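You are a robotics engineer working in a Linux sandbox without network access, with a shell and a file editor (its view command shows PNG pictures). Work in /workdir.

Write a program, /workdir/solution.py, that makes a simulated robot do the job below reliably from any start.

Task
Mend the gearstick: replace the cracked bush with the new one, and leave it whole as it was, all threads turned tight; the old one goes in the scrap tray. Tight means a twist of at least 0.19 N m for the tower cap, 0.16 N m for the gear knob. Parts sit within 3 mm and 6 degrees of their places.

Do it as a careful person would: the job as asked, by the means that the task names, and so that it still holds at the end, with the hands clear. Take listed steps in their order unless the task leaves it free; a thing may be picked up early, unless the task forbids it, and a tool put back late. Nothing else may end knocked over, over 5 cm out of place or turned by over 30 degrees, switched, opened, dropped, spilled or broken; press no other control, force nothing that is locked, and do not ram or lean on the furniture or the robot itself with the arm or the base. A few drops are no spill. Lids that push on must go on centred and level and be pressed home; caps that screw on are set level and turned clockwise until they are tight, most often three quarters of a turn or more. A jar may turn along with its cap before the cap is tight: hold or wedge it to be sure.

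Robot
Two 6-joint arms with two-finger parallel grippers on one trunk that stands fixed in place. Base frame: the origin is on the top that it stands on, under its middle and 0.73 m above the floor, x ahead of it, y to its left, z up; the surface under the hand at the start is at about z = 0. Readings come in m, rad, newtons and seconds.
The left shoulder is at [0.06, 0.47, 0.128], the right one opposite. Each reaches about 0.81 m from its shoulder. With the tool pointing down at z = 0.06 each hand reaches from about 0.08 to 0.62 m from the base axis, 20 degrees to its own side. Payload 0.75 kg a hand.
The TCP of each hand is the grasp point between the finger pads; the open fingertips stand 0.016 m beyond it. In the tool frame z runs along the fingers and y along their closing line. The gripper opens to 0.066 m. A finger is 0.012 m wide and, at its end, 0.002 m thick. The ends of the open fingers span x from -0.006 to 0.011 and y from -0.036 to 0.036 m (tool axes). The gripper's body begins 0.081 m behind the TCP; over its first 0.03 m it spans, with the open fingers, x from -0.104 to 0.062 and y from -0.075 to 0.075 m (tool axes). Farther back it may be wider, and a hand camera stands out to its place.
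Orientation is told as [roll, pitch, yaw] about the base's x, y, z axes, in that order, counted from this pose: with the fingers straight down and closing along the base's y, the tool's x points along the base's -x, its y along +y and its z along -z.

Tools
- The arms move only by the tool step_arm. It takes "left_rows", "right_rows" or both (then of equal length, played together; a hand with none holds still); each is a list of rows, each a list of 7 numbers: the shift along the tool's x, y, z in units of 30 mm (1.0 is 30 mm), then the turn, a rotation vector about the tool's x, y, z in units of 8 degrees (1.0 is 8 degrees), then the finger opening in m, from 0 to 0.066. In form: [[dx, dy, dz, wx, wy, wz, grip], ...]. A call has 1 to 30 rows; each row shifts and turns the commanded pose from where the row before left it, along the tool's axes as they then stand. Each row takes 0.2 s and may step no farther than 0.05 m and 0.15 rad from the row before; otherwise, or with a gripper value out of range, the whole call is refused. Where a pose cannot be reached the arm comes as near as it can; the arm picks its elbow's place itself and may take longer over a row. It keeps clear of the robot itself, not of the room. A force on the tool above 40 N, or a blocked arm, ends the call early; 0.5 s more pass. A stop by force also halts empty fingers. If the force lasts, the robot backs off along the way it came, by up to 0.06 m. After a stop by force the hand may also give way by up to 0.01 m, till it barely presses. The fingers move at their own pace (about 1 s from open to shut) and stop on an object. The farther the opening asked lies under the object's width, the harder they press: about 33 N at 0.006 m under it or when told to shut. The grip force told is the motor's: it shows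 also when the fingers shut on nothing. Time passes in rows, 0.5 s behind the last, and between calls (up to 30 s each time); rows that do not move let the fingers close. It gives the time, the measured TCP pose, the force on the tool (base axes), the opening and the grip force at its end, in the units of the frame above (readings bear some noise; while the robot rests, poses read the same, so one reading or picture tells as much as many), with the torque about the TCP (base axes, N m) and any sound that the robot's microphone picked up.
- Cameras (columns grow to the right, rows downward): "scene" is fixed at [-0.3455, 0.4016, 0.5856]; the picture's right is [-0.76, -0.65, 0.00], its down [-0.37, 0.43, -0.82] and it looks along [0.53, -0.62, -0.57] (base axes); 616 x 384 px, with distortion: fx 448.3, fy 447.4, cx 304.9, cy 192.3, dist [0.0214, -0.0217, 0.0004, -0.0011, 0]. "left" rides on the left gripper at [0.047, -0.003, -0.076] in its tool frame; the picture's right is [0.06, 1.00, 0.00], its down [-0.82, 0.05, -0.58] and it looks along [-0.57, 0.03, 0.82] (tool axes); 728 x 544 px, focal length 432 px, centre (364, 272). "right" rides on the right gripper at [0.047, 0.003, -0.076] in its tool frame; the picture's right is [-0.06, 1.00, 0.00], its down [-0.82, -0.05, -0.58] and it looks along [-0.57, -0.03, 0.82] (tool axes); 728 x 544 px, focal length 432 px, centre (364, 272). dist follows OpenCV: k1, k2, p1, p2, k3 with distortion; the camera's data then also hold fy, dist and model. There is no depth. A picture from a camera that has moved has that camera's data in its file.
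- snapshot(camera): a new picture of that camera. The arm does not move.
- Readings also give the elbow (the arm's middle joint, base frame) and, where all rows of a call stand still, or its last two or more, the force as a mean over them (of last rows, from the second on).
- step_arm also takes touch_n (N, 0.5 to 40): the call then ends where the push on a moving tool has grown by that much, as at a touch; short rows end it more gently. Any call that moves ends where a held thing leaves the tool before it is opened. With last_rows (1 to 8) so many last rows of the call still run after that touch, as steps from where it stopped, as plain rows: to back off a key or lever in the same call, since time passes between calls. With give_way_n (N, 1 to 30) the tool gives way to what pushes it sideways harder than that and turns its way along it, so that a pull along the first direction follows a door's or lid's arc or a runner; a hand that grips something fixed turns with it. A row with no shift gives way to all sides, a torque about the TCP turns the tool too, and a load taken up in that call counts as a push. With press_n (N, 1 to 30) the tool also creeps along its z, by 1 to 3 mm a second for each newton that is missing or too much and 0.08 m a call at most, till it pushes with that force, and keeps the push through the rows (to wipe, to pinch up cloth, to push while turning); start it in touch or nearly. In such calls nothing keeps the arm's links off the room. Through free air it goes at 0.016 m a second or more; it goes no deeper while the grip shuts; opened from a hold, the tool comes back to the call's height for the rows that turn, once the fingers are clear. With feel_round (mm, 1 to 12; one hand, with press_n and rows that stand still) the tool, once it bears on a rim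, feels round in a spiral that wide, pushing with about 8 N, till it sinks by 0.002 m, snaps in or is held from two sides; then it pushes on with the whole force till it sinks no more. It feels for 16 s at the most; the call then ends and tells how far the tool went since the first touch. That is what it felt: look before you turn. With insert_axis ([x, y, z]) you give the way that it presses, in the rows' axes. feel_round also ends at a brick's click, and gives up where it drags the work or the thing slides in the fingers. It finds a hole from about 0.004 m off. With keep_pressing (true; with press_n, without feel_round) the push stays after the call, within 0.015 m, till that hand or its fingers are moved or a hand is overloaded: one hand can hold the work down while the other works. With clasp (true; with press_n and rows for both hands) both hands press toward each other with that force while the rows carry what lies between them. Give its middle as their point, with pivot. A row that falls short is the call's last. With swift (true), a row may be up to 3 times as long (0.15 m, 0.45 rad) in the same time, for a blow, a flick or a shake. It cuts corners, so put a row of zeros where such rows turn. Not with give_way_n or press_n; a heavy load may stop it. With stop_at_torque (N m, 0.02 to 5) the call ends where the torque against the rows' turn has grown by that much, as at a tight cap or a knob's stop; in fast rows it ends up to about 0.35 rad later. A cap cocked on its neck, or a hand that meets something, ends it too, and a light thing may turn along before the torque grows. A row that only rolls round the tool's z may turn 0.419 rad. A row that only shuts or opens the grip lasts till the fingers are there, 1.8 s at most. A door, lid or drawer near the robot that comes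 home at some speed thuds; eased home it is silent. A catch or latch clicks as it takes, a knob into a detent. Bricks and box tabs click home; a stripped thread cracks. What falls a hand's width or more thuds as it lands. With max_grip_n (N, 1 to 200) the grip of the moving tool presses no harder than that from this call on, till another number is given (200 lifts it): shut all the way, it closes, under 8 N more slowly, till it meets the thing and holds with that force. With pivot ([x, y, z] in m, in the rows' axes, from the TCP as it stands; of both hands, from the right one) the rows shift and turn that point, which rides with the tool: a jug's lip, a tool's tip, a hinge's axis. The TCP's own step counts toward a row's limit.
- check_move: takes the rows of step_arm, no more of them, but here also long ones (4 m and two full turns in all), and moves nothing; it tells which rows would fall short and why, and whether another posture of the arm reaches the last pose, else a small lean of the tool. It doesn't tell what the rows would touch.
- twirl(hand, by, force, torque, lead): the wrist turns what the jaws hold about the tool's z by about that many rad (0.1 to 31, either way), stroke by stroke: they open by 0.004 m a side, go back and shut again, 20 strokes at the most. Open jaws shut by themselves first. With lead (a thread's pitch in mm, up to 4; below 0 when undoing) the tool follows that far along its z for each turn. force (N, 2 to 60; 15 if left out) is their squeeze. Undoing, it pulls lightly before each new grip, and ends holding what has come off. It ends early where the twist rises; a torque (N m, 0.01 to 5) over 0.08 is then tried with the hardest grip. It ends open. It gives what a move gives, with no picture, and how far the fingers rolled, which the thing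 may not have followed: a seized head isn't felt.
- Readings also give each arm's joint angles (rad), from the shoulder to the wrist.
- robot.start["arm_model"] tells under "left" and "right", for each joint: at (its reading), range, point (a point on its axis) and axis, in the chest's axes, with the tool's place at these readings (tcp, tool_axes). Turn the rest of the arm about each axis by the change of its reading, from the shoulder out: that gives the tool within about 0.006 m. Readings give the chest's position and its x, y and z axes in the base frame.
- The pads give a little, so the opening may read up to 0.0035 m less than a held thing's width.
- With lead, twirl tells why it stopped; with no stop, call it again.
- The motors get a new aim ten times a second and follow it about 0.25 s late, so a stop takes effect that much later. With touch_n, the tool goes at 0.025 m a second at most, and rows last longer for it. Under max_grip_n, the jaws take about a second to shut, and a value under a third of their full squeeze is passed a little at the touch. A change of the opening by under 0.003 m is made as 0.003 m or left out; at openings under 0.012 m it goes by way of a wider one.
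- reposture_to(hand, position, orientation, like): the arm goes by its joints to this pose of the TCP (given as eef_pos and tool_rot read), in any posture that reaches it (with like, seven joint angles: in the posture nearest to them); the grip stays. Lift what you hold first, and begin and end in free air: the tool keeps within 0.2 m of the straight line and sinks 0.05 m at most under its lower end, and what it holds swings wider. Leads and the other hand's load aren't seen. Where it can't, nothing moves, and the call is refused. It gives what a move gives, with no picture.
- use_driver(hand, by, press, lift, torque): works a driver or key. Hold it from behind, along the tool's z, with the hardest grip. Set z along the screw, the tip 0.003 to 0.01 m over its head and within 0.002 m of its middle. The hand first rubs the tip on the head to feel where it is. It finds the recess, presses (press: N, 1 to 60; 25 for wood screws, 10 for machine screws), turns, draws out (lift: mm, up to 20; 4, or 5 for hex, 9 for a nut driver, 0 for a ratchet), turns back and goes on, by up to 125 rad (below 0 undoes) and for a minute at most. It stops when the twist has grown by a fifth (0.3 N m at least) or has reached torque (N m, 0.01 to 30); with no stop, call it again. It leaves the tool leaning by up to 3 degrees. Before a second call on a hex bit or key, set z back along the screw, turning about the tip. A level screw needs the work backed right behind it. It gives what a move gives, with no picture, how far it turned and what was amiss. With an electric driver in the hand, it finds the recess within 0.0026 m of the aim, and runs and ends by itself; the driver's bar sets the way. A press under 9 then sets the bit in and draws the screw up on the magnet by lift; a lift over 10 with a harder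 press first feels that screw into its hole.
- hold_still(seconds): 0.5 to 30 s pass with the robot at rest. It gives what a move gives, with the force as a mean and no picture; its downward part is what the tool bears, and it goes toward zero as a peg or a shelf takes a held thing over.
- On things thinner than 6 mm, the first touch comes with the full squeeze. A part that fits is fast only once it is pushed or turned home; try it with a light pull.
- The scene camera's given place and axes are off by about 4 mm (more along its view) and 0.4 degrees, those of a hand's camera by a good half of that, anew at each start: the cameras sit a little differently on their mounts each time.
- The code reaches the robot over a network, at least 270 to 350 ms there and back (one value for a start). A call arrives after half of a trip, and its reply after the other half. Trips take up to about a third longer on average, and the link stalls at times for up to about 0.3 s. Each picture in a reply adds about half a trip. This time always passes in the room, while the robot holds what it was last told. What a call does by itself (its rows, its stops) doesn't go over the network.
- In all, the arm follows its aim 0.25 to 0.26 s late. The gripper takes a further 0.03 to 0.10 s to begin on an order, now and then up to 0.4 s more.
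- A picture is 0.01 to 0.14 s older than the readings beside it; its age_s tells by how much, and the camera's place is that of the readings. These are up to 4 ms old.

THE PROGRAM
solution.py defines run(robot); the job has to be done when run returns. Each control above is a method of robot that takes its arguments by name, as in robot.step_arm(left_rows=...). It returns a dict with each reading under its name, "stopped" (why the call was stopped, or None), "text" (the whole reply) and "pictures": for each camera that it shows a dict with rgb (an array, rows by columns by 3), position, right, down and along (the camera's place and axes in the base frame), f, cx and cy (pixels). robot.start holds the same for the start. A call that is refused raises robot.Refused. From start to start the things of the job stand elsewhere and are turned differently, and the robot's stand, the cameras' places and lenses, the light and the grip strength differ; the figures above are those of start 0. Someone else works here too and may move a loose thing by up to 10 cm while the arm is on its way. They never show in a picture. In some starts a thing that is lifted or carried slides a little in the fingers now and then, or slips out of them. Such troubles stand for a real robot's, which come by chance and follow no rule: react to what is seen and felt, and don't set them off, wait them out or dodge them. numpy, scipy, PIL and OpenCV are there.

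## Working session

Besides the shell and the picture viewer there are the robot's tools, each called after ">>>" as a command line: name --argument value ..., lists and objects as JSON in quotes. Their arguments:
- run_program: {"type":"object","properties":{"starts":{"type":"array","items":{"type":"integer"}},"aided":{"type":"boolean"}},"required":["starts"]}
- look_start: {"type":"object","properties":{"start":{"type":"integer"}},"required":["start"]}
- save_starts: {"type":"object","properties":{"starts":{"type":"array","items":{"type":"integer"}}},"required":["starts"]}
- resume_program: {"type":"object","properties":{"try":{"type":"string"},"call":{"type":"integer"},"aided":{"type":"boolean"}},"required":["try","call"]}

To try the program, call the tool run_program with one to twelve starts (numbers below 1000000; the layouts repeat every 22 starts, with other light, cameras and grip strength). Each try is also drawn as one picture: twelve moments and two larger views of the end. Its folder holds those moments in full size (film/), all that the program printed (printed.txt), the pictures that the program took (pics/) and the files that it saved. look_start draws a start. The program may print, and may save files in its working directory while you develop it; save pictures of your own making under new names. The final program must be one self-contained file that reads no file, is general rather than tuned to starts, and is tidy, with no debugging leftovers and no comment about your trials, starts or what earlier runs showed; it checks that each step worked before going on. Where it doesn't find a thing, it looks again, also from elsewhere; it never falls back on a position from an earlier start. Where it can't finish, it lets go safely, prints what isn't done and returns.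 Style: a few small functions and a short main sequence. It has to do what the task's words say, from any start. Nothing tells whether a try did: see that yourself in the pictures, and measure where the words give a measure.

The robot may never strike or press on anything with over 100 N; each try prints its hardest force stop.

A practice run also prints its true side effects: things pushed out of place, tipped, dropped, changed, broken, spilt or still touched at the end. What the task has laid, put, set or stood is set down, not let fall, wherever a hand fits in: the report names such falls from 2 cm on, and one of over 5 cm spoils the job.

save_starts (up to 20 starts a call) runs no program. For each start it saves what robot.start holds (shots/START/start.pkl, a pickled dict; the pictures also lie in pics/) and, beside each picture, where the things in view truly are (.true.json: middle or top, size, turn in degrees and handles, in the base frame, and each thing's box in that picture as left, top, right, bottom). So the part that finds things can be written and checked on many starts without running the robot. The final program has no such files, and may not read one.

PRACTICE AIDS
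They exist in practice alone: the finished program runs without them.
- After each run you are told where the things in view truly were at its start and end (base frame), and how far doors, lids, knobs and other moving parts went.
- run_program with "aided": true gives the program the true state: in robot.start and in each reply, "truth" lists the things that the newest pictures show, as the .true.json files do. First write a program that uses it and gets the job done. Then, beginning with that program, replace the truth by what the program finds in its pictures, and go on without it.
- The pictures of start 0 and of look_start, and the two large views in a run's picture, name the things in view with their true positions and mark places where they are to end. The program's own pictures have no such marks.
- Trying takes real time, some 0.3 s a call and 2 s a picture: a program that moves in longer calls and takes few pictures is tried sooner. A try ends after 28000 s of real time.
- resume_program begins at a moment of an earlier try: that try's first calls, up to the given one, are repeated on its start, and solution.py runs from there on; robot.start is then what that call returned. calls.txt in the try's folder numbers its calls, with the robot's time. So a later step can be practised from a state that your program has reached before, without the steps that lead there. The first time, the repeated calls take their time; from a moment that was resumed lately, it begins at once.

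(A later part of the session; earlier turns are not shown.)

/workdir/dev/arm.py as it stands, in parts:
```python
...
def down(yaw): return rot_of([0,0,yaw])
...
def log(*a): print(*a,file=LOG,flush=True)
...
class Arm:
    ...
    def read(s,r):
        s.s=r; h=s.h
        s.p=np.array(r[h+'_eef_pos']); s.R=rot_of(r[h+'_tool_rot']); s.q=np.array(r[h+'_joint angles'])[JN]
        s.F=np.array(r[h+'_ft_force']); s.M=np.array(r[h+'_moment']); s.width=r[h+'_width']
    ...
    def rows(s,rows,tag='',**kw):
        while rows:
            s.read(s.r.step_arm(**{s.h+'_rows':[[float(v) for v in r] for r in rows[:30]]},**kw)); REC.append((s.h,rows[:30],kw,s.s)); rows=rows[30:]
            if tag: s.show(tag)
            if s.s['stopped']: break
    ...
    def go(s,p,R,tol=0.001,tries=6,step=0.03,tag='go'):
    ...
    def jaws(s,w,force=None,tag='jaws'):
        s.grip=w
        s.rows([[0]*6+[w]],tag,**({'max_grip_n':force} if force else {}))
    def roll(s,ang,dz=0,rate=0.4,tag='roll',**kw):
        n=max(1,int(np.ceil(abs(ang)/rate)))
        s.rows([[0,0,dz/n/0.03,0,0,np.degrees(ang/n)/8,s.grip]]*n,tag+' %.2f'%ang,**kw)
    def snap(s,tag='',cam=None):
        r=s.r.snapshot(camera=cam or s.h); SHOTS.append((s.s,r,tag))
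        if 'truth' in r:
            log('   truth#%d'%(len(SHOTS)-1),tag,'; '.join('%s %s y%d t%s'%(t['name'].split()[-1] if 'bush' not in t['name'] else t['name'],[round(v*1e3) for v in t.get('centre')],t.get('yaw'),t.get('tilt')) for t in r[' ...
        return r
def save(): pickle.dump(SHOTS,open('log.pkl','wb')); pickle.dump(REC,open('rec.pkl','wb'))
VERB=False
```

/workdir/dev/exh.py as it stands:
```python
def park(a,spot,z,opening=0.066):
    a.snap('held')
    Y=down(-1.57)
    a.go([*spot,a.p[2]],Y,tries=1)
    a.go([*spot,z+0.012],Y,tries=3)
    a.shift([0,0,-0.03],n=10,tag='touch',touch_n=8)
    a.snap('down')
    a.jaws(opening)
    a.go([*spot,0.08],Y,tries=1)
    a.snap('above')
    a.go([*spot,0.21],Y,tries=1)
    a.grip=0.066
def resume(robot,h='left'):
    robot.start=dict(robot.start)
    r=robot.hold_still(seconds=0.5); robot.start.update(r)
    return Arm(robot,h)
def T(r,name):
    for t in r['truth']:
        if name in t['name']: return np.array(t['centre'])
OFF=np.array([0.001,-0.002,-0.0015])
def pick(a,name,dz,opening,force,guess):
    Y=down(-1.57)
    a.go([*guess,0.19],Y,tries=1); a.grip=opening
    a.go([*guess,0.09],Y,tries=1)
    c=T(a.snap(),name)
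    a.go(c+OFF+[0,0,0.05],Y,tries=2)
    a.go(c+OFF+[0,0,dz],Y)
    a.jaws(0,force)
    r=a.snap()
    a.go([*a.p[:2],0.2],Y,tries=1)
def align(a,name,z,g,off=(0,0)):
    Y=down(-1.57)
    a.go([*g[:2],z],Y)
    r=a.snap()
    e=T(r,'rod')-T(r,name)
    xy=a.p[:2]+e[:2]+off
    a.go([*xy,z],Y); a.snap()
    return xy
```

```bash
cd /workdir && cat > dev/L <<'E'
#!/bin/bash
d=$(ls -d /workdir/runs/* | tail -1); [ -n "$1" ] && d=$(ls -d /workdir/runs/$1* | tail -1)
sed -E -e 's/, /,/g; s/  */ /g; s/\[ /[/g; s/ y-90 t0//g; s/new bush \[164,94,16\] y-7 t90; //; s/gaiter \[261,38,19\] y-87 t0; //; s/knob \[259,119,19\] y-141 t0//; s/;? ?cracked bush \[129,-13,64\] y-9. t0//; s/the commanded pose now lies.*got//' $d/log.txt; tail -1 $d/calls.txt
E
dev/L
```

```text
go n=0 e=[0.1 0.5 11.9] t 589.9 p [263.9 -46.5 108.1] r [-0.4 1.2 -90.0] F [-0.6 -1.3 -5.5] M [-0.09,0.07,-0.04] w 51.9 19.8 q7 -0.38 
go n=0 e=[5.1 -0.2 -0.7] t 591.8 p [214.9 0.2 210.7] r [0.3 -0.4 -90.1] F [4.4 -13.3 2.2] M [-0.13,0.03,-0.14] w 51.9 19.7 q7 -0.32 
go n=2 e=[0.7 0.4 1.3] t 594.8 p [129.3 -15.4 203.7] r [0.1 0.1 -89.9] F [3.0 -17.5 3.8] M [0.15,-0.06,-0.08] w 51.9 19.1 q7 -0.14 
 truth#0 rod [129,-13,93]; spring [129,-13,82] y-91 t0; cap [129,-14,199] y28 t0; 
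go n=1 e=[0.1 0.0 0.1] t 596.7 p [129.2 -14.4 204.9] r [0.1 0.1 -89.9] F [2.3 -17.4 4.8] M [0.05,-0.1,-0.13] w 51.9 19.2 q7 -0.14 
 truth#1 rod [129,-13,93]; spring [129,-13,82] y-91 t0; cap [129,-13,200] y28 t0; 
go n=0 e=[1.8 -0.2 0.9] t 599.0 p [127.5 -14.2 179.1] r [-0.5 0.0 -89.8] F [2.2 -16.7 2.7] M [0.13,-0.04,0.05] w 51.9 19.6 q7 -0.14 
 truth#2 rod [129,-13,93]; spring [129,-13,82] y-91 t0; cap [127,-13,174] y28 t1; 
go n=0 e=[0.3 -0.7 -1.3] t 601.0 p [129.0 -13.7 166.3] r [0.0 -0.1 -89.7] F [2.4 -16.5 2.8] M [0.13,0.1,0.06] w 51.9 19.2 q7 -0.14 
 truth#3 rod [129,-13,93]; spring [129,-13,82] y-91 t0; cap [128,-13,161] y28 t0; 
go n=0 e=[-0.7 0.5 -4.3] t 603.4 p [130.0 -14.9 159.3] r [0.2 -0.5 -89.9] F [0.2 -1.7 2.1] M [0.12,0.11,0.11] w 51.9 19.1 q7 -0.14 
 truth#4 rod [129,-13,93]; spring [129,-13,82] y-91 t0; cap [129,-14,154] y28 t1; 
go n=0 e=[-0.5 0.7 0.3] t 605.5 p [129.8 -15.1 144.7] r [0.0 0.4 -89.9] F [-0.8 3.1 1.2] M [-0.07,0.01,-0.02] w 51.9 19.5 q7 -0.14 
 truth#5 rod [129,-13,93]; spring [129,-13,82] y-91 t0; cap [129,-14,139] y28 t1; 
go n=0 e=[-0.6 -0.2 2.8] t 607.4 p [129.9 -14.2 127.2] r [0.1 0.0 -89.9] F [2.1 -14.7 0.9] M [0.1,0.0,0.02] w 51.9 19.7 q7 -0.14 
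 truth#6 rod [129,-13,93]; spring [129,-13,82] y-91 t0; cap [129,-13,122] y28 t0; 
go n=0 e=[-0.4 -1.4 -1.7] t 609.6 p [129.7 -13.0 116.7] r [0.0 0.0 -90.3] F [-1.1 4.4 -0.1] M [-0.07,-0.09,0.09] w 51.9 19.5 q7 -0.15 
 truth#7 rod [129,-13,93]; spring [129,-13,82] y-91 t0; cap [129,-12,111] y28 t0; 
go n=0 e=[-0.5 1.1 -2.1] t 611.7 p [129.8 -15.5 107.1] r [0.0 -0.3 -89.6] F [0.1 -1.3 3.4] M [0.15,-0.03,-0.13] w 51.9 19.2 q7 -0.14 
 truth#8 rod [129,-13,93]; spring [129,-13,82] y-91 t0; cap [129,-15,102] y29 t1; 
go n=0 e=[-0.2 0.5 -1.6] t 613.8 p [129.5 -14.9 98.6] r [0.0 -0.2 -89.8] F [-0.7 -1.5 3.4] M [0.11,-0.06,0.1] w 51.9 18.9 q7 -0.14 
 truth#9 rod [129,-13,93]; spring [129,-13,82] y-91 t0; cap [129,-14,93] y28 t1; 
roll -2.99 t 616.9 p [129.9 -14.0 92.5] r [0.0 -0.1 80.5] F [1.1 -6.2 1.8] M [0.1,-0.05,-0.11] w 51.9 19.0 q7 2.83 
 truth#10 rod [129,-13,93]; spring [129,-13,82] y-91 t0; cap [129,-14,87] y-161 t2; 
press t 619.9 p [130.3 -14.2 88.7] r [-0.1 0.0 81.0] F [-0.5 0.1 8.2] M [0.13,-0.09,-0.13] w 51.9 19.9 q7 2.84 
 truth#11 rod [129,-13,93]; spring [129,-14,82] y-91 t0; cap [129,-13,83] y-161 t0; 
roll 1.90 t 622.4 p [129.8 -13.2 86.8] r [0.1 0.1 -26.9] F [0.1 -1.5 4.6] M [0.35,-0.01,0.16] w 51.7 18.9 q7 0.96 
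 truth#12 rod [129,-13,93]; spring [129,-14,82] y-91 t0; cap [129,-13,82] y91 t0; 
roll 1.90 t 624.9 p [130.4 -13.1 85.9] r [-0.1 0.1 -135.6] F [-1.2 9.8 3.5] M [0.15,0.09,0.15] w 51.7 19.3 q7 -0.94 
 truth#13 rod [129,-13,93]; spring [129,-14,82] y-91 t0; cap [129,-13,81] y-17 t0; 
roll 1.90 t 627.4 p [130.1 -13.8 84.5] r [0.0 0.1 115.3] F [-0.3 2.2 4.8] M [0.29,-0.29,0.12] w 51.7 19.6 q7 -2.85 
 truth#14 rod [129,-13,93]; spring [129,-14,82] y-91 t0; cap [129,-13,81] y-126 t0; 
435 627.8 s snapshot
```

```bash
cd /workdir && python3 - <<'E'
s=open('dev/arm.py').read()
s=s.replace("for k in ('bush','gaiter','cap','knob','spring','rod'))","for k in WATCH) and 'leaflet' not in t['name']").replace("VERB=False","VERB=False\nWATCH=['bush','gaiter','cap','knob','spring','rod']")
open('dev/arm.py','w').write(s)
E
cat > dev/ex2.py <<'E'
def run(robot):
    WATCH[:]=['cap','gearstick']
    a=resume(robot)
    for k in range(4):
        a.jaws(0.066)
        a.roll(a.q[5]-2.85,tag='back')
        a.jaws(0,30)
        a.roll(5.7,press_n=3,stop_at_torque=0.12); a.snap()
        if a.s['stopped']: break
    for k in range(14):
        a.roll(0.04)
        a.snap()
    save()
E
cat dev/arm.py dev/model8.py dev/exh.py dev/ex2.py > solution.py
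```

```text
(no output)
```

>>> resume_program --try "018_start8" --call 435 --aided true

```text
start 8: the program ran to its end; ended at 683 s after 39 calls; force stops 0; side effects: gl cap is still touched; gl lever is still touched; picture: runs/019_start8/film.png
truly, at the start (base frame, m): gearstick middle [0.13, -0.015, 0.031], turned -90.0 degrees; gear lever rod middle [0.13, -0.015, 0.093], turned -90.0 degrees; new bush middle [0.164, 0.094, 0.016], turned -7.0 degrees; lever gaiter middle [0.13, -0.015, 0.113], turned -90.0 degrees; tower cap middle [0.13, -0.015, 0.077], turned -90.0 degrees; gear knob middle [0.13, -0.015, 0.169], turned -90.0 degrees; scrap tray top [0.047, -0.214, 0.004], turned 95.0 degrees; yellow plug middle [0.459, -0.46, 0.007], turned 90.0 degrees; yellow plug middle [0.459, -0.5, 0.007], turned 90.0 degrees; gearstick leaflet middle [0.506, -0.032, 0.133], turned -93.0 degrees; blue plug middle [0.459, -0.52, 0.007], turned 90.0 degrees; yellow test lead middle [0.303, -0.48, 0.003]; blue plug middle [0.459, -0.56, 0.007], turned 90.0 degrees; blue test lead middle [0.303, -0.54, 0.003]; spare parts board middle [0.133, 0.223, 0.005], turned -101.0 degrees; scrap tray middle [0.047, -0.214, 0.018], turned -85.0 degrees
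truly, at the end (base frame, m): gearstick middle [0.129, -0.013, 0.031], turned -90.0 degrees; gear lever rod middle [0.13, -0.013, 0.093], turned -92.0 degrees; new bush middle [0.164, 0.094, 0.016], turned -7.0 degrees; lever gaiter middle [0.261, 0.038, 0.019], turned -87.0 degrees; tower cap middle [0.129, -0.013, 0.078], turned 24.0 degrees; gear knob middle [0.259, 0.119, 0.019], turned -141.0 degrees; scrap tray top [0.047, -0.214, 0.004], turned 95.0 degrees; scrap tray middle [0.047, -0.214, 0.018], turned -85.0 degrees; yellow plug middle [0.459, -0.46, 0.007], turned 90.0 degrees; yellow plug middle [0.459, -0.5, 0.007], turned 90.0 degrees; spare parts board middle [0.133, 0.223, 0.005], turned -101.0 degrees; blue plug middle [0.459, -0.52, 0.007], turned 90.0 degrees; yellow test lead middle [0.303, -0.48, 0.003]; blue plug middle [0.459, -0.56, 0.007], turned 90.0 degrees; blue test lead middle [0.303, -0.54, 0.003]; gearstick leaflet middle [0.506, -0.032, 0.133], turned -93.0 degrees
```

```bash
cd /workdir && dev/L
```

```text
jaws t 631.5 p [129.9 -13.7 84.3] r [0.1 0.1 115.0] F [-0.8 3.0 -0.9] M [-0.12,-0.13,0.02] w 65.8 0.2 q7 -2.85 
back -5.70 t 635.5 p [129.9 -13.2 79.5] r [0.1 -0.4 80.8] F [1.1 -0.1 1.1] M [-0.01,0.08,-0.11] w 65.8 0.0 q7 2.84 
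jaws t 637.3 p [130.1 -13.7 79.4] r [0.1 -0.2 81.0] F [0.4 -0.7 0.1] M [-0.03,0.2,-0.11] w 51.6 33.1 q7 2.84 
roll 5.70 t 644.4 p [130.3 -13.6 79.0] r [0.0 0.1 115.6] F [-0.5 3.6 6.4] M [0.44,-0.29,0.19] w 51.6 32.8 q7 -2.84 
 truth#0 gearstick [129,-13,31]; cap [129,-13,79] y-92 t0
jaws t 647.1 p [129.9 -13.7 79.2] r [0.1 0.1 115.3] F [-0.1 1.9 0.7] M [-0.12,-0.09,0.01] w 65.7 0.0 q7 -2.85 
back -5.70 t 651.0 p [129.0 -15.5 78.7] r [-0.1 0.6 80.1] F [0.0 -0.1 5.9] M [0.13,-0.06,-0.14] w 65.7 0.0 q7 2.83 
jaws t 653.0 p [129.5 -15.2 78.9] r [-0.2 0.5 80.5] F [0.7 0.3 6.9] M [0.09,-0.24,-0.16] w 51.6 32.5 q7 2.83 
roll 5.70 t 658.1 p [131.2 -12.2 79.1] r [-0.1 0.2 -133.2] F [-1.2 3.4 -1.5] M [-0.49,-0.51,-0.15] w 51.5 32.4 q7 -0.90 stopped in row 12 (left hand): the torque grew by the amount asked; the commanded pose is now the measured one 
 truth#1 gearstick [129,-13,31]; cap [129,-13,78] y55 t0
roll 0.04 t 659.8 p [131.2 -12.2 79.1] r [-0.1 0.3 -134.3] F [-1.0 1.2 0.3] M [-0.01,-0.21,0.19] w 51.5 32.6 q7 -0.92 
 truth#2 gearstick [129,-13,31]; cap [129,-13,78] y54 t0
roll 0.04 t 661.5 p [131.2 -12.2 79.0] r [-0.1 0.2 -136.7] F [-0.3 1.4 0.3] M [0.13,-0.2,0.19] w 51.5 32.2 q7 -0.96 
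 truth#3 gearstick [129,-13,31]; cap [129,-13,78] y51 t0
roll 0.04 t 663.2 p [131.3 -12.3 79.0] r [-0.1 0.2 -139.2] F [-0.7 -2.2 -0.5] M [0.25,-0.19,0.18] w 51.5 32.7 q7 -1.00 
 truth#4 gearstick [129,-13,31]; cap [129,-13,78] y49 t0
roll 0.04 t 664.9 p [131.3 -12.3 79.0] r [-0.1 0.2 -141.0] F [0.0 -2.4 1.7] M [0.47,-0.08,0.19] w 51.5 32.9 q7 -1.03 
 truth#5 gearstick [129,-13,31]; cap [129,-13,78] y47 t0
roll 0.04 t 666.6 p [131.4 -12.3 79.0] r [-0.1 0.2 -143.3] F [0.1 -4.1 0.6] M [0.63,-0.08,0.17] w 51.5 33.2 q7 -1.08 
 truth#6 gearstick [129,-13,31]; cap [129,-13,78] y45 t0
roll 0.04 t 668.3 p [131.4 -12.4 79.0] r [-0.1 0.2 -145.6] F [0.0 -4.0 0.5] M [0.56,-0.12,0.19] w 51.5 32.8 q7 -1.11 
 truth#7 gearstick [129,-13,31]; cap [129,-13,78] y43 t0
roll 0.04 t 670.0 p [131.4 -12.4 79.0] r [-0.1 0.1 -147.8] F [0.0 1.5 -0.6] M [0.58,-0.31,0.24] w 51.5 33.0 q7 -1.16 
 truth#8 gearstick [129,-13,31]; cap [129,-13,78] y40 t0
roll 0.04 t 671.7 p [131.4 -12.5 79.1] r [-0.1 0.2 -150.1] F [-2.0 8.5 -4.3] M [0.09,-0.07,0.21] w 51.5 32.7 q7 -1.19 
 truth#9 gearstick [129,-13,31]; cap [129,-13,78] y38 t0
roll 0.04 t 673.4 p [131.5 -12.6 79.0] r [-0.1 0.2 -152.5] F [-1.3 2.1 -2.1] M [0.62,-0.21,0.24] w 51.5 32.4 q7 -1.24 
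 truth#10 gearstick [129,-13,31]; cap [129,-13,78] y36 t0
roll 0.04 t 675.2 p [131.5 -12.6 79.0] r [-0.1 0.2 -154.7] F [-1.1 2.2 -0.7] M [0.66,-0.22,0.25] w 51.5 32.7 q7 -1.27 
 truth#11 gearstick [129,-13,31]; cap [129,-13,78] y33 t0
roll 0.04 t 676.9 p [131.5 -12.7 79.0] r [-0.2 0.2 -157.0] F [-0.6 -0.7 -1.2] M [0.74,-0.2,0.17] w 51.5 32.4 q7 -1.32 
 truth#12 gearstick [129,-13,31]; cap [129,-13,78] y31 t0
roll 0.04 t 678.6 p [131.5 -12.7 79.1] r [-0.2 0.2 -159.6] F [0.3 0.8 -0.2] M [0.65,-0.21,0.17] w 51.5 32.1 q7 -1.36 
 truth#13 gearstick [129,-13,31]; cap [129,-13,78] y29 t0
roll 0.04 t 680.3 p [131.4 -12.9 78.9] r [-0.2 0.2 -161.9] F [-1.2 0.4 0.3] M [0.69,-0.2,0.17] w 51.5 32.9 q7 -1.40 
 truth#14 gearstick [129,-13,31]; cap [129,-13,78] y26 t0
roll 0.04 t 682.0 p [131.4 -13.0 78.9] r [-0.2 0.2 -164.2] F [-0.8 0.2 0.5] M [0.69,-0.19,0.17] w 51.5 32.4 q7 -1.44 
 truth#15 gearstick [129,-13,31]; cap [129,-13,78] y24 t0
474 682.4 s snapshot
```

```bash
cd /workdir && cat > dev/ex2.py <<'E'
def run(robot):
    WATCH[:]=['cap','gearstick']
    a=resume(robot)
    a.jaws(0.066)
    a.roll(a.q[5]-2.85,0,tag='back')
    a.go([0.130,-0.0135,0.087],a.R)
    a.jaws(0,30)
    for k in range(30):
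        a.roll(0.15 if a.M[2]<0.26 else 0.05)
        a.snap()
    save()
E
cat dev/arm.py dev/model8.py dev/exh.py dev/ex2.py > solution.py
```

```text
(no output)
```

>>> resume_program --try "019_start8" --call 474 --aided true

```text
start 8: the program ran to its end; ended at 744 s after 66 calls; force stops 0; side effects: gl cap is still touched; picture: runs/020_start8/film.png
truly, at the start (base frame, m): gearstick middle [0.13, -0.015, 0.031], turned -90.0 degrees; gear lever rod middle [0.13, -0.015, 0.093], turned -90.0 degrees; new bush middle [0.164, 0.094, 0.016], turned -7.0 degrees; lever gaiter middle [0.13, -0.015, 0.113], turned -90.0 degrees; tower cap middle [0.13, -0.015, 0.077], turned -90.0 degrees; gear knob middle [0.13, -0.015, 0.169], turned -90.0 degrees; scrap tray top [0.047, -0.214, 0.004], turned 95.0 degrees; yellow plug middle [0.459, -0.46, 0.007], turned 90.0 degrees; yellow plug middle [0.459, -0.5, 0.007], turned 90.0 degrees; gearstick leaflet middle [0.506, -0.032, 0.133], turned -93.0 degrees; blue plug middle [0.459, -0.52, 0.007], turned 90.0 degrees; yellow test lead middle [0.303, -0.48, 0.003]; blue plug middle [0.459, -0.56, 0.007], turned 90.0 degrees; blue test lead middle [0.303, -0.54, 0.003]; spare parts board middle [0.133, 0.223, 0.005], turned -101.0 degrees; scrap tray middle [0.047, -0.214, 0.018], turned -85.0 degrees
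truly, at the end (base frame, m): gearstick middle [0.129, -0.013, 0.031], turned -91.0 degrees; gear lever rod middle [0.129, -0.013, 0.093], turned -89.0 degrees; new bush middle [0.164, 0.094, 0.016], turned -7.0 degrees; lever gaiter middle [0.261, 0.038, 0.019], turned -87.0 degrees; tower cap middle [0.129, -0.013, 0.077], turned -162.0 degrees; gear knob middle [0.259, 0.119, 0.019], turned -141.0 degrees; scrap tray top [0.047, -0.214, 0.004], turned 95.0 degrees; yellow plug middle [0.459, -0.46, 0.007], turned 90.0 degrees; scrap tray middle [0.047, -0.214, 0.018], turned -85.0 degrees; yellow plug middle [0.459, -0.5, 0.007], turned 90.0 degrees; spare parts board middle [0.133, 0.223, 0.005], turned -101.0 degrees; blue plug middle [0.459, -0.52, 0.007], turned 90.0 degrees; yellow test lead middle [0.303, -0.48, 0.003]; blue plug middle [0.459, -0.56, 0.007], turned 90.0 degrees; blue test lead middle [0.303, -0.54, 0.003]; gearstick leaflet middle [0.506, -0.032, 0.133], turned -93.0 degrees
```

```bash
cd /workdir && dev/L | paste - - | sed -E 's/ r \[.* M / M /; s/truth#[0-9]*//' | cut -c1-200
```

```text
jaws t 685.3 p [131.1 -13.0 79.0] M [0.12,-0.07,-0.13] w 65.5 0.0 q7 2.84 
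go n=2 e=[0.2 -0.4 0.1] t 691.0 p [129.8 -13.1 86.9] M [0.28,0.16,0.11] w 51.5 32.8 q7 2.84 
roll 0.15 t 693.9 p [130.1 -13.1 87.7] M [0.34,0.19,0.14] w 51.5 32.7 q7 2.70 	  gearstick [129,-13,31]; cap [129,-13,78] y16 t0
roll 0.15 t 695.5 p [130.2 -13.1 87.7] M [0.29,0.12,0.19] w 51.5 33.2 q7 2.54 	  gearstick [129,-13,31]; cap [129,-13,78] y7 t0
roll 0.15 t 697.2 p [130.2 -13.1 87.7] M [0.08,0.01,0.14] w 51.5 32.7 q7 2.39 	  gearstick [129,-13,31]; cap [129,-13,78] y-2 t0
roll 0.15 t 698.9 p [130.2 -13.2 87.7] M [0.37,0.14,0.12] w 51.5 33.1 q7 2.25 	  gearstick [129,-13,31]; cap [129,-13,77] y-10 t0
roll 0.15 t 700.6 p [130.3 -13.2 87.7] M [0.32,0.1,0.15] w 51.5 33.6 q7 2.10 	  gearstick [129,-13,31]; cap [129,-13,77] y-19 t0
roll 0.15 t 702.4 p [130.3 -13.2 87.7] M [0.41,0.12,0.19] w 51.5 32.3 q7 1.94 	  gearstick [129,-13,31]; cap [129,-13,77] y-28 t0
roll 0.15 t 704.1 p [130.4 -13.2 87.7] M [0.43,0.06,0.16] w 51.5 32.8 q7 1.80 	  gearstick [129,-13,31]; cap [129,-13,77] y-36 t0
roll 0.15 t 705.8 p [130.4 -13.3 87.7] M [0.43,0.08,0.17] w 51.5 32.8 q7 1.64 	  gearstick [129,-13,31]; cap [129,-13,77] y-45 t0
roll 0.15 t 707.5 p [130.4 -13.3 87.7] M [0.5,0.0,0.13] w 51.5 32.7 q7 1.49 	  gearstick [129,-13,31]; cap [129,-13,77] y-54 t0
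roll 0.15 t 709.2 p [130.4 -13.4 87.8] M [0.24,-0.15,0.12] w 51.5 32.5 q7 1.34 	  gearstick [129,-13,31]; cap [129,-13,77] y-63 t0
roll 0.15 t 710.9 p [130.4 -13.4 87.8] M [0.66,0.03,0.16] w 51.5 32.2 q7 1.20 	  gearstick [129,-13,31]; cap [129,-13,77] y-71 t0
roll 0.15 t 712.6 p [130.4 -13.5 87.9] M [0.28,-0.17,0.16] w 51.5 32.6 q7 1.04 	  gearstick [129,-13,31]; cap [129,-13,77] y-80 t0
roll 0.15 t 714.4 p [130.4 -13.5 87.9] M [0.3,-0.28,0.13] w 51.5 32.5 q7 0.89 	  gearstick [129,-13,31]; cap [129,-13,77] y-88 t0
roll 0.15 t 716.0 p [130.4 -13.6 87.9] M [0.31,-0.25,0.16] w 51.5 32.7 q7 0.74 	  gearstick [129,-13,31]; cap [129,-13,77] y-97 t0
roll 0.15 t 717.7 p [130.3 -13.6 87.9] M [0.2,-0.34,0.17] w 51.5 32.8 q7 0.59 	  gearstick [129,-13,31]; cap [129,-13,77] y-105 t0
roll 0.15 t 719.5 p [130.3 -13.6 87.9] M [0.49,-0.26,0.18] w 51.5 33.0 q7 0.45 	  gearstick [129,-13,31]; cap [129,-13,77] y-114 t0
roll 0.15 t 721.2 p [130.1 -13.7 87.9] M [0.07,-0.39,0.2] w 51.5 33.1 q7 0.29 	  gearstick [129,-13,31]; cap [129,-13,77] y-123 t0
roll 0.15 t 722.9 p [130.0 -13.7 87.9] M [0.09,-0.42,0.18] w 51.5 32.9 q7 0.14 	  gearstick [129,-13,31]; cap [129,-13,77] y-131 t0
roll 0.15 t 724.6 p [130.0 -13.7 87.9] M [0.33,-0.2,0.23] w 51.5 33.0 q7 -0.00 	  gearstick [129,-13,31]; cap [129,-13,77] y-140 t0
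roll 0.15 t 726.4 p [129.9 -13.7 87.8] M [0.05,-0.43,0.3] w 51.5 33.1 q7 -0.15 	  gearstick [129,-13,31]; cap [129,-13,77] y-148 t0
roll 0.05 t 728.1 p [129.9 -13.7 87.8] M [-0.06,-0.39,0.38] w 51.5 32.9 q7 -0.20 	  gearstick [129,-13,31]; cap [129,-13,77] y-151 t0
roll 0.05 t 729.8 p [129.9 -13.7 87.8] M [-0.03,-0.45,0.42] w 51.5 32.8 q7 -0.25 	  gearstick [129,-13,31]; cap [129,-13,77] y-154 t0
roll 0.05 t 731.4 p [129.9 -13.8 87.8] M [-0.12,-0.46,0.47] w 51.5 32.6 q7 -0.29 	  gearstick [129,-13,31]; cap [129,-13,77] y-156 t0
roll 0.05 t 733.1 p [129.8 -13.8 87.8] M [0.21,-0.25,0.52] w 51.5 33.3 q7 -0.34 	  gearstick [129,-13,31]; cap [129,-13,77] y-159 t0
roll 0.05 t 734.8 p [129.8 -13.8 87.8] M [0.16,-0.14,0.49] w 51.5 32.7 q7 -0.39 	  gearstick [129,-13,31]; cap [129,-13,77] y-162 t0
roll 0.05 t 736.5 p [129.6 -14.1 87.8] M [-0.19,-0.25,0.48] w 51.6 32.8 q7 -0.45 	  gearstick [129,-13,31]; cap [129,-13,77] y-162 t0
roll 0.05 t 738.1 p [129.7 -14.4 88.0] M [-0.12,-0.18,0.8] w 51.6 33.4 q7 -0.48 	  gearstick [129,-13,31]; cap [129,-13,77] y-162 t0
roll 0.05 t 739.9 p [129.9 -13.0 88.0] M [-0.05,-0.14,0.81] w 51.7 33.4 q7 -0.54 	  gearstick [129,-13,31] y-91 t0; cap [129,-13,77] y-162 t0
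roll 0.05 t 741.6 p [130.5 -12.3 88.0] M [-0.11,-0.11,0.85] w 51.7 32.9 q7 -0.58 	  gearstick [129,-13,31] y-91 t0; cap [129,-13,77] y-162 t0
roll 0.05 t 743.4 p [131.5 -10.9 88.2] M [0.29,-0.03,0.68] w 51.3 33.1 q7 -0.64 	  gearstick [129,-13,31] y-91 t0; cap [129,-13,77] y-162 t0
540 743.7 s snapshot	
```

```bash
cd /workdir && cat > dev/ex2.py <<'E'
def run(robot):
    WATCH[:]=['gaiter','knob','rod']
    a=resume(robot)
    g=np.array([0.129,-0.013,0])+OFF
    Y=down(-1.57)
    a.jaws(0.066)
    a.go(g+[0,0,0.2],Y,tries=1)
    pick(a,'gaiter',0.002,0.066,25,(0.261,0.038))
    xy=align(a,'gaiter',0.2,g)
    for z in [0.18,0.17,0.16,0.15,0.14,0.13,0.12]:
        a.go([*xy,z],Y,tries=1,step=0.01); a.snap()
    a.jaws(0.06); a.snap()
    a.go(g+[0,0,0.2],Y,tries=1)
    pick(a,'knob',0.007,0.06,25,(0.259,0.119))
    a.go([0.2,0.05,0.21],Y,tries=1)
    xy=align(a,'knob',0.2,g)
    a.roll(a.q[5]-2.85)
    a.go([*xy,0.195],a.R); a.snap()
    save()
E
cat dev/arm.py dev/model8.py dev/exh.py dev/ex2.py > solution.py
```

```text
(no output)
```

>>> resume_program --try "020_start8" --call 540 --aided true

```text
start 8: the program ran to its end; ended at 827 s after 62 calls; force stops 0; side effects: gl knob is still touched; picture: runs/021_start8/film.png
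truly, at the start (base frame, m): gearstick middle [0.13, -0.015, 0.031], turned -90.0 degrees; gear lever rod middle [0.13, -0.015, 0.093], turned -90.0 degrees; new bush middle [0.164, 0.094, 0.016], turned -7.0 degrees; lever gaiter middle [0.13, -0.015, 0.113], turned -90.0 degrees; tower cap middle [0.13, -0.015, 0.077], turned -90.0 degrees; gear knob middle [0.13, -0.015, 0.169], turned -90.0 degrees; scrap tray top [0.047, -0.214, 0.004], turned 95.0 degrees; yellow plug middle [0.459, -0.46, 0.007], turned 90.0 degrees; yellow plug middle [0.459, -0.5, 0.007], turned 90.0 degrees; gearstick leaflet middle [0.506, -0.032, 0.133], turned -93.0 degrees; blue plug middle [0.459, -0.52, 0.007], turned 90.0 degrees; yellow test lead middle [0.303, -0.48, 0.003]; blue plug middle [0.459, -0.56, 0.007], turned 90.0 degrees; blue test lead middle [0.303, -0.54, 0.003]; spare parts board middle [0.133, 0.223, 0.005], turned -101.0 degrees; scrap tray middle [0.047, -0.214, 0.018], turned -85.0 degrees
truly, at the end (base frame, m): gearstick middle [0.129, -0.013, 0.031], turned -91.0 degrees; gear lever rod middle [0.129, -0.013, 0.093], turned -90.0 degrees; new bush middle [0.164, 0.094, 0.016], turned -7.0 degrees; lever gaiter middle [0.129, -0.013, 0.113], turned -87.0 degrees; tower cap middle [0.129, -0.013, 0.077], turned -162.0 degrees; gear knob middle [0.129, -0.014, 0.192], turned 28.0 degrees; scrap tray top [0.047, -0.214, 0.004], turned 95.0 degrees; yellow plug middle [0.459, -0.46, 0.007], turned 90.0 degrees; yellow plug middle [0.459, -0.5, 0.007], turned 90.0 degrees; blue plug middle [0.459, -0.52, 0.007], turned 90.0 degrees; yellow test lead middle [0.303, -0.48, 0.003]; blue plug middle [0.459, -0.56, 0.007], turned 90.0 degrees; scrap tray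 middle [0.047, -0.214, 0.018], turned -85.0 degrees; spare parts board middle [0.133, 0.223, 0.005], turned -101.0 degrees; blue test lead middle [0.303, -0.54, 0.003]; gearstick leaflet middle [0.506, -0.032, 0.133], turned -93.0 degrees
```

```bash
cd /workdir && dev/L | sed 's/M \[.*\] w/w/'
```

```text
jaws t 746.7 p [132.6 -13.8 88.4] r [-0.1 0.3 -119.5] F [-0.5 -1.3 -4.1] w 66.0 0.1 q7 -0.66 
go n=0 e=[0.6 2.1 -2.9] t 748.7 p [129.4 -17.1 201.4] r [0.2 -0.7 -90.1] F [0.4 0.7 -5.1] w 66.0 0.1 q7 -0.14 
go n=0 e=[0.1 -1.1 -3.5] t 750.9 p [260.9 39.1 193.5] r [-0.2 -0.5 -89.6] F [-0.4 1.1 -2.2] w 66.0 0.1 q7 -0.43 
go n=0 e=[-0.8 1.3 -8.4] t 752.8 p [261.8 36.7 98.4] r [0.3 -1.0 -90.1] F [1.5 -1.2 3.2] w 66.0 0.1 q7 -0.44 
 truth#0 rod [129,-13,93]; 
go n=1 e=[0.4 1.7 4.4] t 756.2 p [261.6 34.3 63.1] r [0.0 0.4 -90.0] F [0.8 -4.9 -4.1] w 66.0 0.0 q7 -0.43 
go n=2 e=[0.4 -0.9 1.3] t 759.0 p [261.6 36.9 18.2] r [-0.3 0.4 -90.0] F [-0.9 1.8 2.5] w 66.0 0.0 q7 -0.44 
jaws t 761.6 p [262.7 37.8 17.3] r [-0.3 0.4 -89.6] F [-0.4 -0.9 4.8] w 27.9 21.8 q7 -0.43 
 truth#1 rod [129,-13,93]; gaiter [262,38,19] y-87 t0; 
go n=0 e=[-3.8 3.2 1.0] t 764.7 p [266.5 34.6 199.0] r [-0.1 0.3 -90.2] F [-1.7 1.0 -6.4] w 27.9 22.2 q7 -0.45 
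go n=4 e=[-0.4 0.0 -0.6] t 770.8 p [130.4 -15.0 200.6] r [-0.1 0.0 -90.0] F [2.9 -14.5 2.6] w 27.9 21.9 q7 -0.15 
 truth#2 rod [129,-13,93]; gaiter [130,-14,203] y-88 t0; 
go n=2 e=[0.1 0.1 0.4] t 774.0 p [129.3 -14.1 199.6] r [-0.1 0.1 -90.0] F [3.3 -16.7 4.4] w 27.9 21.4 q7 -0.14 
 truth#3 rod [129,-13,93]; gaiter [128,-13,202] y-88 t0; 
go n=0 e=[0.5 0.1 -1.2] t 776.1 p [128.9 -14.1 181.2] r [0.2 -0.2 -89.6] F [3.0 -16.6 4.6] w 27.9 21.6 q7 -0.13 
 truth#4 rod [129,-13,93]; gaiter [128,-13,183] y-87 t0; 
go n=0 e=[1.0 -0.3 -0.7] t 778.4 p [128.4 -13.7 170.7] r [0.1 -0.2 -90.1] F [2.3 -15.7 2.6] w 38.4 33.6 q7 -0.14 
 truth#5 rod [129,-13,93]; gaiter [127,-11,173] y-88 t0; 
go n=0 e=[1.0 0.4 -2.2] t 780.5 p [128.4 -14.4 162.2] r [0.0 -0.4 -90.2] F [-1.7 -1.5 4.8] w 42.8 28.3 q7 -0.14 
 truth#6 rod [129,-13,93]; gaiter [128,-13,164] y-88 t1; 
go n=0 e=[0.5 -1.1 -0.4] t 782.6 p [128.9 -12.9 150.4] r [0.0 0.5 -90.1] F [-1.1 -1.4 3.1] w 42.8 28.3 q7 -0.14 
 truth#7 rod [129,-13,93]; gaiter [128,-12,153] y-88 t0; 
go n=0 e=[-1.9 0.7 -0.8] t 784.6 p [131.3 -14.7 140.8] r [0.0 -0.2 -89.8] F [0.1 -2.8 3.5] w 42.8 28.5 q7 -0.14 
 truth#8 rod [129,-13,93] y-89 t0; gaiter [130,-14,143] y-87 t0; 
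go n=0 e=[-1.5 0.0 0.8] t 786.7 p [130.9 -14.0 129.2] r [0.0 -0.1 -89.8] F [1.3 -1.5 3.7] w 42.8 28.7 q7 -0.14 
 truth#9 rod [129,-13,93] y-89 t0; gaiter [130,-13,132] y-87 t0; 
go n=0 e=[0.4 -0.3 1.4] t 788.6 p [129.0 -13.7 118.6] r [0.0 -0.1 -89.8] F [1.1 -2.0 3.2] w 42.8 27.7 q7 -0.14 
 truth#10 rod [129,-13,93]; gaiter [128,-13,121] y-87 t0; 
jaws t 790.4 p [128.7 -13.5 118.2] r [0.0 0.0 -89.8] F [1.1 0.1 1.6] w 59.8 0.1 q7 -0.14 
 truth#11 rod [129,-13,93]; gaiter [129,-13,113] y-87 t0; 
go n=0 e=[1.3 1.4 -6.2] t 792.9 p [128.7 -16.4 204.7] r [0.0 -0.4 -90.3] F [-2.9 12.7 -4.9] w 59.8 0.0 q7 -0.15 
go n=0 e=[-1.7 -1.4 7.1] t 795.6 p [260.7 120.4 182.9] r [-0.5 0.2 -89.8] F [2.0 -2.8 -1.3] w 59.8 0.1 q7 -0.52 
go n=0 e=[-1.5 5.0 -1.7] t 797.5 p [260.5 114.0 91.7] r [0.0 0.2 -90.2] F [1.3 -1.0 3.1] w 59.8 0.0 q7 -0.52 
 truth#12 rod [129,-13,93]; gaiter [129,-13,113] y-87 t0; 
go n=1 e=[1.4 -2.2 1.7] t 800.6 p [258.6 119.2 65.8] r [-0.3 0.3 -89.8] F [-4.4 6.7 -0.4] w 59.8 0.1 q7 -0.51 
go n=3 e=[-0.5 -0.8 0.6] t 804.8 p [260.5 117.8 23.9] r [-0.2 0.2 -89.7] F [1.1 -1.6 2.7] w 59.8 0.1 q7 -0.51 
jaws t 806.9 p [259.6 119.1 22.0] r [0.1 0.4 -90.2] F [1.6 -3.6 4.3] w 34.1 23.1 q7 -0.51 
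 truth#13 rod [129,-13,93]; gaiter [129,-13,113] y-87 t0; knob [259,119,19] y-142 t0
go n=0 e=[-1.1 2.8 2.9] t 810.0 p [260.7 116.3 197.1] r [-0.4 0.5 -89.9] F [-0.7 0.2 -5.4] w 34.1 22.5 q7 -0.52 
go n=0 e=[-1.5 0.2 -1.6] t 811.9 p [201.5 49.8 211.6] r [0.1 -0.5 -89.8] F [-3.1 11.4 -5.9] w 34.1 22.3 q7 -0.32 
go n=3 e=[0.1 0.3 1.4] t 816.5 p [129.9 -15.3 198.6] r [-0.1 0.2 -89.9] F [0.7 -7.0 -0.5] w 34.1 22.5 q7 -0.14 
 truth#14 rod [129,-13,93]; gaiter [129,-13,113] y-87 t0; knob [129,-14,197] y-142 t0
go n=1 e=[0.1 0.4 1.1] t 818.4 p [129.8 -14.7 198.9] r [-0.1 0.4 -90.0] F [0.2 -3.0 -3.4] w 34.1 22.6 q7 -0.14 
 truth#15 rod [129,-13,93]; gaiter [129,-13,113] y-87 t0; knob [129,-13,197] y-142 t1
roll -2.99 t 821.5 p [131.3 -14.0 202.5] r [0.1 0.1 80.4] F [2.1 -11.1 1.8] w 34.1 22.6 q7 2.83 
go n=4 e=[0.3 -0.4 0.9] t 826.7 p [129.6 -13.9 194.1] r [0.1 -0.3 80.1] F [-1.1 15.5 -5.4] w 34.1 22.6 q7 2.83 
 truth#16 rod [129,-13,93]; gaiter [129,-13,113] y-87 t0; knob [129,-14,192] y28 t3
602 827.0 s snapshot
```

```bash
cd /workdir && cat > dev/ex2.py <<'E'
def run(robot):
    WATCH[:]=['knob','rod','gearstick']
    a=resume(robot)
    a.rows([[0]*6+[0]]*10,'press',press_n=3); a.snap()
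    for k in range(8):
        a.roll(5.7,press_n=3,stop_at_torque=0.1); a.snap()
        if a.s['stopped']: break
        a.jaws(0.052)
        a.roll(a.q[5]-2.85,-0.003,tag='back')
        a.jaws(0,30)
    save()
E
cat dev/arm.py dev/model8.py dev/exh.py dev/ex2.py > solution.py
```

```text
(no output)
```

>>> resume_program --try "021_start8" --call 602 --aided true

```text
start 8: the program ran to its end; ended at 930 s after 40 calls; force stops 0; side effects: gl knob is still touched; picture: runs/022_start8/film.png
truly, at the start (base frame, m): gearstick middle [0.13, -0.015, 0.031], turned -90.0 degrees; gear lever rod middle [0.13, -0.015, 0.093], turned -90.0 degrees; new bush middle [0.164, 0.094, 0.016], turned -7.0 degrees; lever gaiter middle [0.13, -0.015, 0.113], turned -90.0 degrees; tower cap middle [0.13, -0.015, 0.077], turned -90.0 degrees; gear knob middle [0.13, -0.015, 0.169], turned -90.0 degrees; scrap tray top [0.047, -0.214, 0.004], turned 95.0 degrees; yellow plug middle [0.459, -0.46, 0.007], turned 90.0 degrees; yellow plug middle [0.459, -0.5, 0.007], turned 90.0 degrees; gearstick leaflet middle [0.506, -0.032, 0.133], turned -93.0 degrees; blue plug middle [0.459, -0.52, 0.007], turned 90.0 degrees; yellow test lead middle [0.303, -0.48, 0.003]; blue plug middle [0.459, -0.56, 0.007], turned 90.0 degrees; blue test lead middle [0.303, -0.54, 0.003]; spare parts board middle [0.133, 0.223, 0.005], turned -101.0 degrees; scrap tray middle [0.047, -0.214, 0.018], turned -85.0 degrees
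truly, at the end (base frame, m): gearstick middle [0.129, -0.013, 0.031], turned -91.0 degrees; gear lever rod middle [0.129, -0.013, 0.093], turned -88.0 degrees; new bush middle [0.164, 0.094, 0.016], turned -7.0 degrees; lever gaiter middle [0.129, -0.014, 0.113], turned -88.0 degrees; tower cap middle [0.129, -0.013, 0.077], turned -162.0 degrees; gear knob middle [0.129, -0.013, 0.169], turned -107.0 degrees; scrap tray top [0.047, -0.214, 0.004], turned 95.0 degrees; yellow plug middle [0.459, -0.46, 0.007], turned 90.0 degrees; yellow plug middle [0.459, -0.5, 0.007], turned 90.0 degrees; scrap tray middle [0.047, -0.214, 0.018], turned -85.0 degrees; blue plug middle [0.459, -0.52, 0.007], turned 90.0 degrees; spare parts board middle [0.133, 0.223, 0.005], turned -101.0 degrees; yellow test lead middle [0.303, -0.48, 0.003]; blue plug middle [0.459, -0.56, 0.007], turned 90.0 degrees; blue test lead middle [0.303, -0.54, 0.003]; gearstick leaflet middle [0.506, -0.032, 0.133], turned -93.0 degrees
```

```bash
cd /workdir && dev/L
```

```text
press t 831.5 p [129.8 -17.3 181.3] r [-0.2 0.8 80.1] F [1.8 -11.2 9.7] M [0.02,0.13,-0.1] w 34.1 23.1 q7 2.83 
 truth#0 gearstick [129,-13,31] y-91 t0; rod [129,-14,93]; knob [129,-17,179] y28 t3
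roll 5.70 t 838.5 p [127.8 -15.4 176.7] r [0.2 0.5 114.3] F [-1.3 9.4 0.1] M [-0.11,-0.04,0.12] w 33.5 21.6 q7 -2.86 
 truth#1 gearstick [129,-13,31] y-91 t0; rod [128,-14,93] y-92 t1; knob [128,-15,176] y63 t1
jaws t 840.9 p [127.6 -15.2 176.7] r [0.3 0.4 114.0] F [-0.6 4.5 -2.1] M [-0.08,-0.13,0.03] w 52.5 0.1 q7 -2.86 
back -5.71 t 845.0 p [127.9 -14.1 175.0] r [0.1 -0.3 80.7] F [-1.7 12.3 -4.0] M [-0.12,-0.05,-0.12] w 52.5 0.1 q7 2.84 
jaws t 846.3 p [127.9 -15.2 175.3] r [0.0 0.0 80.9] F [0.4 1.1 -0.3] M [-0.06,-0.12,0.02] w 33.4 32.8 q7 2.84 
roll 5.70 t 851.8 p [130.3 -14.1 172.5] r [-0.1 0.2 115.6] F [-0.6 2.7 4.7] M [0.31,0.04,0.16] w 33.0 33.3 q7 -2.84 
 truth#2 gearstick [129,-13,31] y-91 t0; rod [129,-13,93] y-93 t0; knob [129,-13,175] y97 t0
jaws t 854.6 p [130.2 -14.6 172.5] r [0.0 0.3 115.4] F [-0.7 3.5 -1.8] M [-0.15,-0.08,0.0] w 52.0 0.1 q7 -2.84 
back -5.69 t 858.5 p [129.2 -13.3 170.8] r [0.2 -0.3 79.9] F [-1.1 11.3 -3.7] M [-0.12,-0.07,-0.12] w 52.0 0.1 q7 2.82 
jaws t 859.9 p [129.3 -14.4 170.7] r [0.1 0.0 80.6] F [-1.1 5.4 0.5] M [-0.11,-0.1,-0.01] w 32.9 33.1 q7 2.83 
roll 5.70 t 866.2 p [130.3 -14.8 167.8] r [0.0 0.7 114.9] F [0.2 -2.7 6.7] M [0.3,-0.13,0.14] w 32.2 32.7 q7 -2.85 
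 truth#3 gearstick [129,-13,31] y-91 t0; rod [129,-14,93] y-92 t0; knob [130,-14,174] y132 t0
jaws t 869.0 p [130.1 -14.7 167.8] r [0.1 0.6 114.6] F [0.0 2.5 -0.8] M [-0.09,-0.11,0.02] w 52.3 0.0 q7 -2.85 
back -5.71 t 872.9 p [128.8 -13.9 165.4] r [0.1 0.0 80.5] F [0.4 3.3 -0.3] M [0.08,0.07,-0.08] w 52.3 0.1 q7 2.83 
jaws t 874.4 p [129.0 -13.0 165.3] r [0.1 -0.2 80.8] F [-0.8 11.3 -0.2] M [0.02,-0.15,0.02] w 31.5 32.6 q7 2.84 
roll 5.70 t 880.3 p [129.8 -14.0 163.2] r [-0.2 0.3 115.5] F [0.0 0.6 5.2] M [0.31,0.04,0.14] w 31.2 33.2 q7 -2.84 
 truth#4 gearstick [129,-13,31] y-91 t0; rod [129,-14,93] y-93 t0; knob [130,-14,173] y167 t0
jaws t 882.6 p [129.5 -14.2 163.3] r [-0.1 0.3 115.3] F [-0.1 2.0 -1.4] M [-0.08,-0.11,0.0] w 52.3 0.1 q7 -2.84 
back -5.69 t 886.5 p [128.8 -12.8 161.8] r [0.0 -0.2 80.0] F [-1.6 9.6 -3.1] M [-0.14,-0.03,-0.08] w 52.3 0.0 q7 2.83 
jaws t 887.9 p [128.5 -12.8 162.0] r [0.1 -0.2 80.5] F [-1.2 9.7 -0.9] M [-0.12,-0.08,-0.09] w 30.7 33.0 q7 2.83 
roll 5.70 t 894.2 p [129.4 -14.9 158.9] r [0.2 0.7 114.8] F [0.7 -4.3 7.3] M [0.14,-0.09,0.17] w 29.9 33.2 q7 -2.85 
 truth#5 gearstick [129,-13,31] y-91 t0; rod [129,-14,93] y-93 t1; knob [130,-15,172] y-157 t1
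jaws t 896.7 p [129.2 -14.8 158.9] r [0.2 0.7 114.6] F [0.1 0.8 -0.7] M [-0.11,-0.07,-0.01] w 51.7 0.1 q7 -2.85 
back -5.70 t 900.6 p [129.0 -12.9 155.9] r [0.1 -0.5 80.2] F [-0.7 11.4 -4.1] M [-0.11,-0.05,-0.07] w 51.7 0.1 q7 2.83 
jaws t 902.1 p [129.3 -14.1 155.9] r [0.0 -0.1 80.8] F [-0.2 5.1 -0.5] M [-0.19,-0.12,0.0] w 29.5 33.6 q7 2.84 
roll 5.70 t 908.5 p [128.5 -14.8 153.1] r [0.2 0.5 114.9] F [-1.0 0.5 4.8] M [0.09,0.0,0.12] w 28.6 33.5 q7 -2.85 
 truth#6 gearstick [129,-13,31] y-91 t0; rod [129,-14,93] y-93 t1; knob [128,-14,171] y-124 t0
jaws t 910.9 p [128.3 -14.9 153.1] r [0.2 0.5 114.7] F [0.1 -0.2 1.0] M [0.01,-0.04,0.02] w 51.6 0.1 q7 -2.85 
back -5.70 t 914.8 p [128.3 -12.9 149.8] r [0.1 -0.4 80.4] F [-1.6 12.5 -3.5] M [-0.16,-0.08,-0.1] w 51.6 0.0 q7 2.83 
jaws t 916.3 p [128.3 -14.0 150.2] r [0.1 -0.1 81.0] F [-1.4 6.8 -0.2] M [-0.15,-0.09,0.05] w 28.3 32.9 q7 2.84 
roll 5.70 t 920.2 p [129.1 -14.3 146.6] r [0.0 0.2 115.5] F [0.5 -1.0 5.6] M [0.25,0.11,0.14] w 26.7 33.1 q7 -2.84 
 truth#7 gearstick [129,-13,31] y-91 t0; rod [129,-14,93] y-93 t0; knob [129,-14,169] y-89 t0
jaws t 922.7 p [129.0 -14.5 146.6] r [0.0 0.3 115.1] F [-0.1 -0.6 0.4] M [-0.07,-0.12,0.0] w 51.7 0.0 q7 -2.85 
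back -5.70 t 926.6 p [128.3 -12.9 143.9] r [0.1 -0.1 80.2] F [-1.1 9.1 -2.9] M [-0.1,-0.04,-0.13] w 51.7 0.0 q7 2.83 
jaws t 928.2 p [128.0 -13.6 144.0] r [0.1 0.0 80.7] F [0.3 0.1 1.4] M [0.22,0.01,-0.09] w 25.7 33.0 q7 2.84 
roll 5.70 t 929.7 p [129.5 -13.9 143.3] r [0.0 0.2 54.2] F [-0.7 5.4 -0.5] M [-0.29,-0.08,-0.43] w 25.7 33.1 q7 2.37 stopped in row 3 (left hand): the torque grew by the amount asked; the commanded pose is now the measured one 
 truth#8 gearstick [129,-13,31] y-91 t0; rod [129,-13,93] y-88 t0; knob [129,-13,169] y-107 t0
642 930.1 s snapshot
```

```bash
cd /workdir && cat > dev/ex2.py <<'E'
def run(robot):
    WATCH[:]=['knob','rod','gearstick']
    a=resume(robot)
    a.jaws(0.052); a.snap()
    a.go([0.130,-0.015,0.174],a.R)
    a.jaws(0,30)
    for k in range(22):
        a.roll(0.05)
        a.snap()
    a.jaws(0.052); a.snap()
    a.jaws(0,30)
    for k in range(14):
        a.roll(-0.05)
        a.snap()
    save()
E
cat dev/arm.py dev/model8.py dev/exh.py dev/ex2.py > solution.py
```

```text
(no output)
```

>>> resume_program --try "022_start8" --call 642 --aided true

```text
start 8: the program ran to its end; ended at 1009 s after 85 calls; force stops 0; side effects: gl knob is still touched; picture: runs/023_start8/film.png
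truly, at the start (base frame, m): gearstick middle [0.13, -0.015, 0.031], turned -90.0 degrees; gear lever rod middle [0.13, -0.015, 0.093], turned -90.0 degrees; new bush middle [0.164, 0.094, 0.016], turned -7.0 degrees; lever gaiter middle [0.13, -0.015, 0.113], turned -90.0 degrees; tower cap middle [0.13, -0.015, 0.077], turned -90.0 degrees; gear knob middle [0.13, -0.015, 0.169], turned -90.0 degrees; scrap tray top [0.047, -0.214, 0.004], turned 95.0 degrees; yellow plug middle [0.459, -0.46, 0.007], turned 90.0 degrees; yellow plug middle [0.459, -0.5, 0.007], turned 90.0 degrees; gearstick leaflet middle [0.506, -0.032, 0.133], turned -93.0 degrees; blue plug middle [0.459, -0.52, 0.007], turned 90.0 degrees; yellow test lead middle [0.303, -0.48, 0.003]; blue plug middle [0.459, -0.56, 0.007], turned 90.0 degrees; blue test lead middle [0.303, -0.54, 0.003]; spare parts board middle [0.133, 0.223, 0.005], turned -101.0 degrees; scrap tray middle [0.047, -0.214, 0.018], turned -85.0 degrees
truly, at the end (base frame, m): gearstick middle [0.132, -0.011, 0.031], turned -106.0 degrees; gear lever rod middle [0.132, -0.012, 0.096], turned -104.0 degrees; new bush middle [0.164, 0.094, 0.016], turned -7.0 degrees; lever gaiter middle [0.132, -0.012, 0.113], turned -101.0 degrees; tower cap middle [0.132, -0.011, 0.077], turned -178.0 degrees; gear knob middle [0.132, -0.013, 0.172], turned -93.0 degrees; scrap tray top [0.047, -0.214, 0.004], turned 95.0 degrees; yellow plug middle [0.459, -0.46, 0.007], turned 90.0 degrees; yellow plug middle [0.459, -0.5, 0.007], turned 90.0 degrees; blue plug middle [0.459, -0.52, 0.007], turned 90.0 degrees; scrap tray middle [0.047, -0.214, 0.018], turned -85.0 degrees; yellow test lead middle [0.303, -0.48, 0.003]; blue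 plug middle [0.459, -0.56, 0.007], turned 90.0 degrees; spare parts board middle [0.133, 0.223, 0.005], turned -101.0 degrees; blue test lead middle [0.303, -0.54, 0.003]; gearstick leaflet middle [0.506, -0.032, 0.133], turned -93.0 degrees
```

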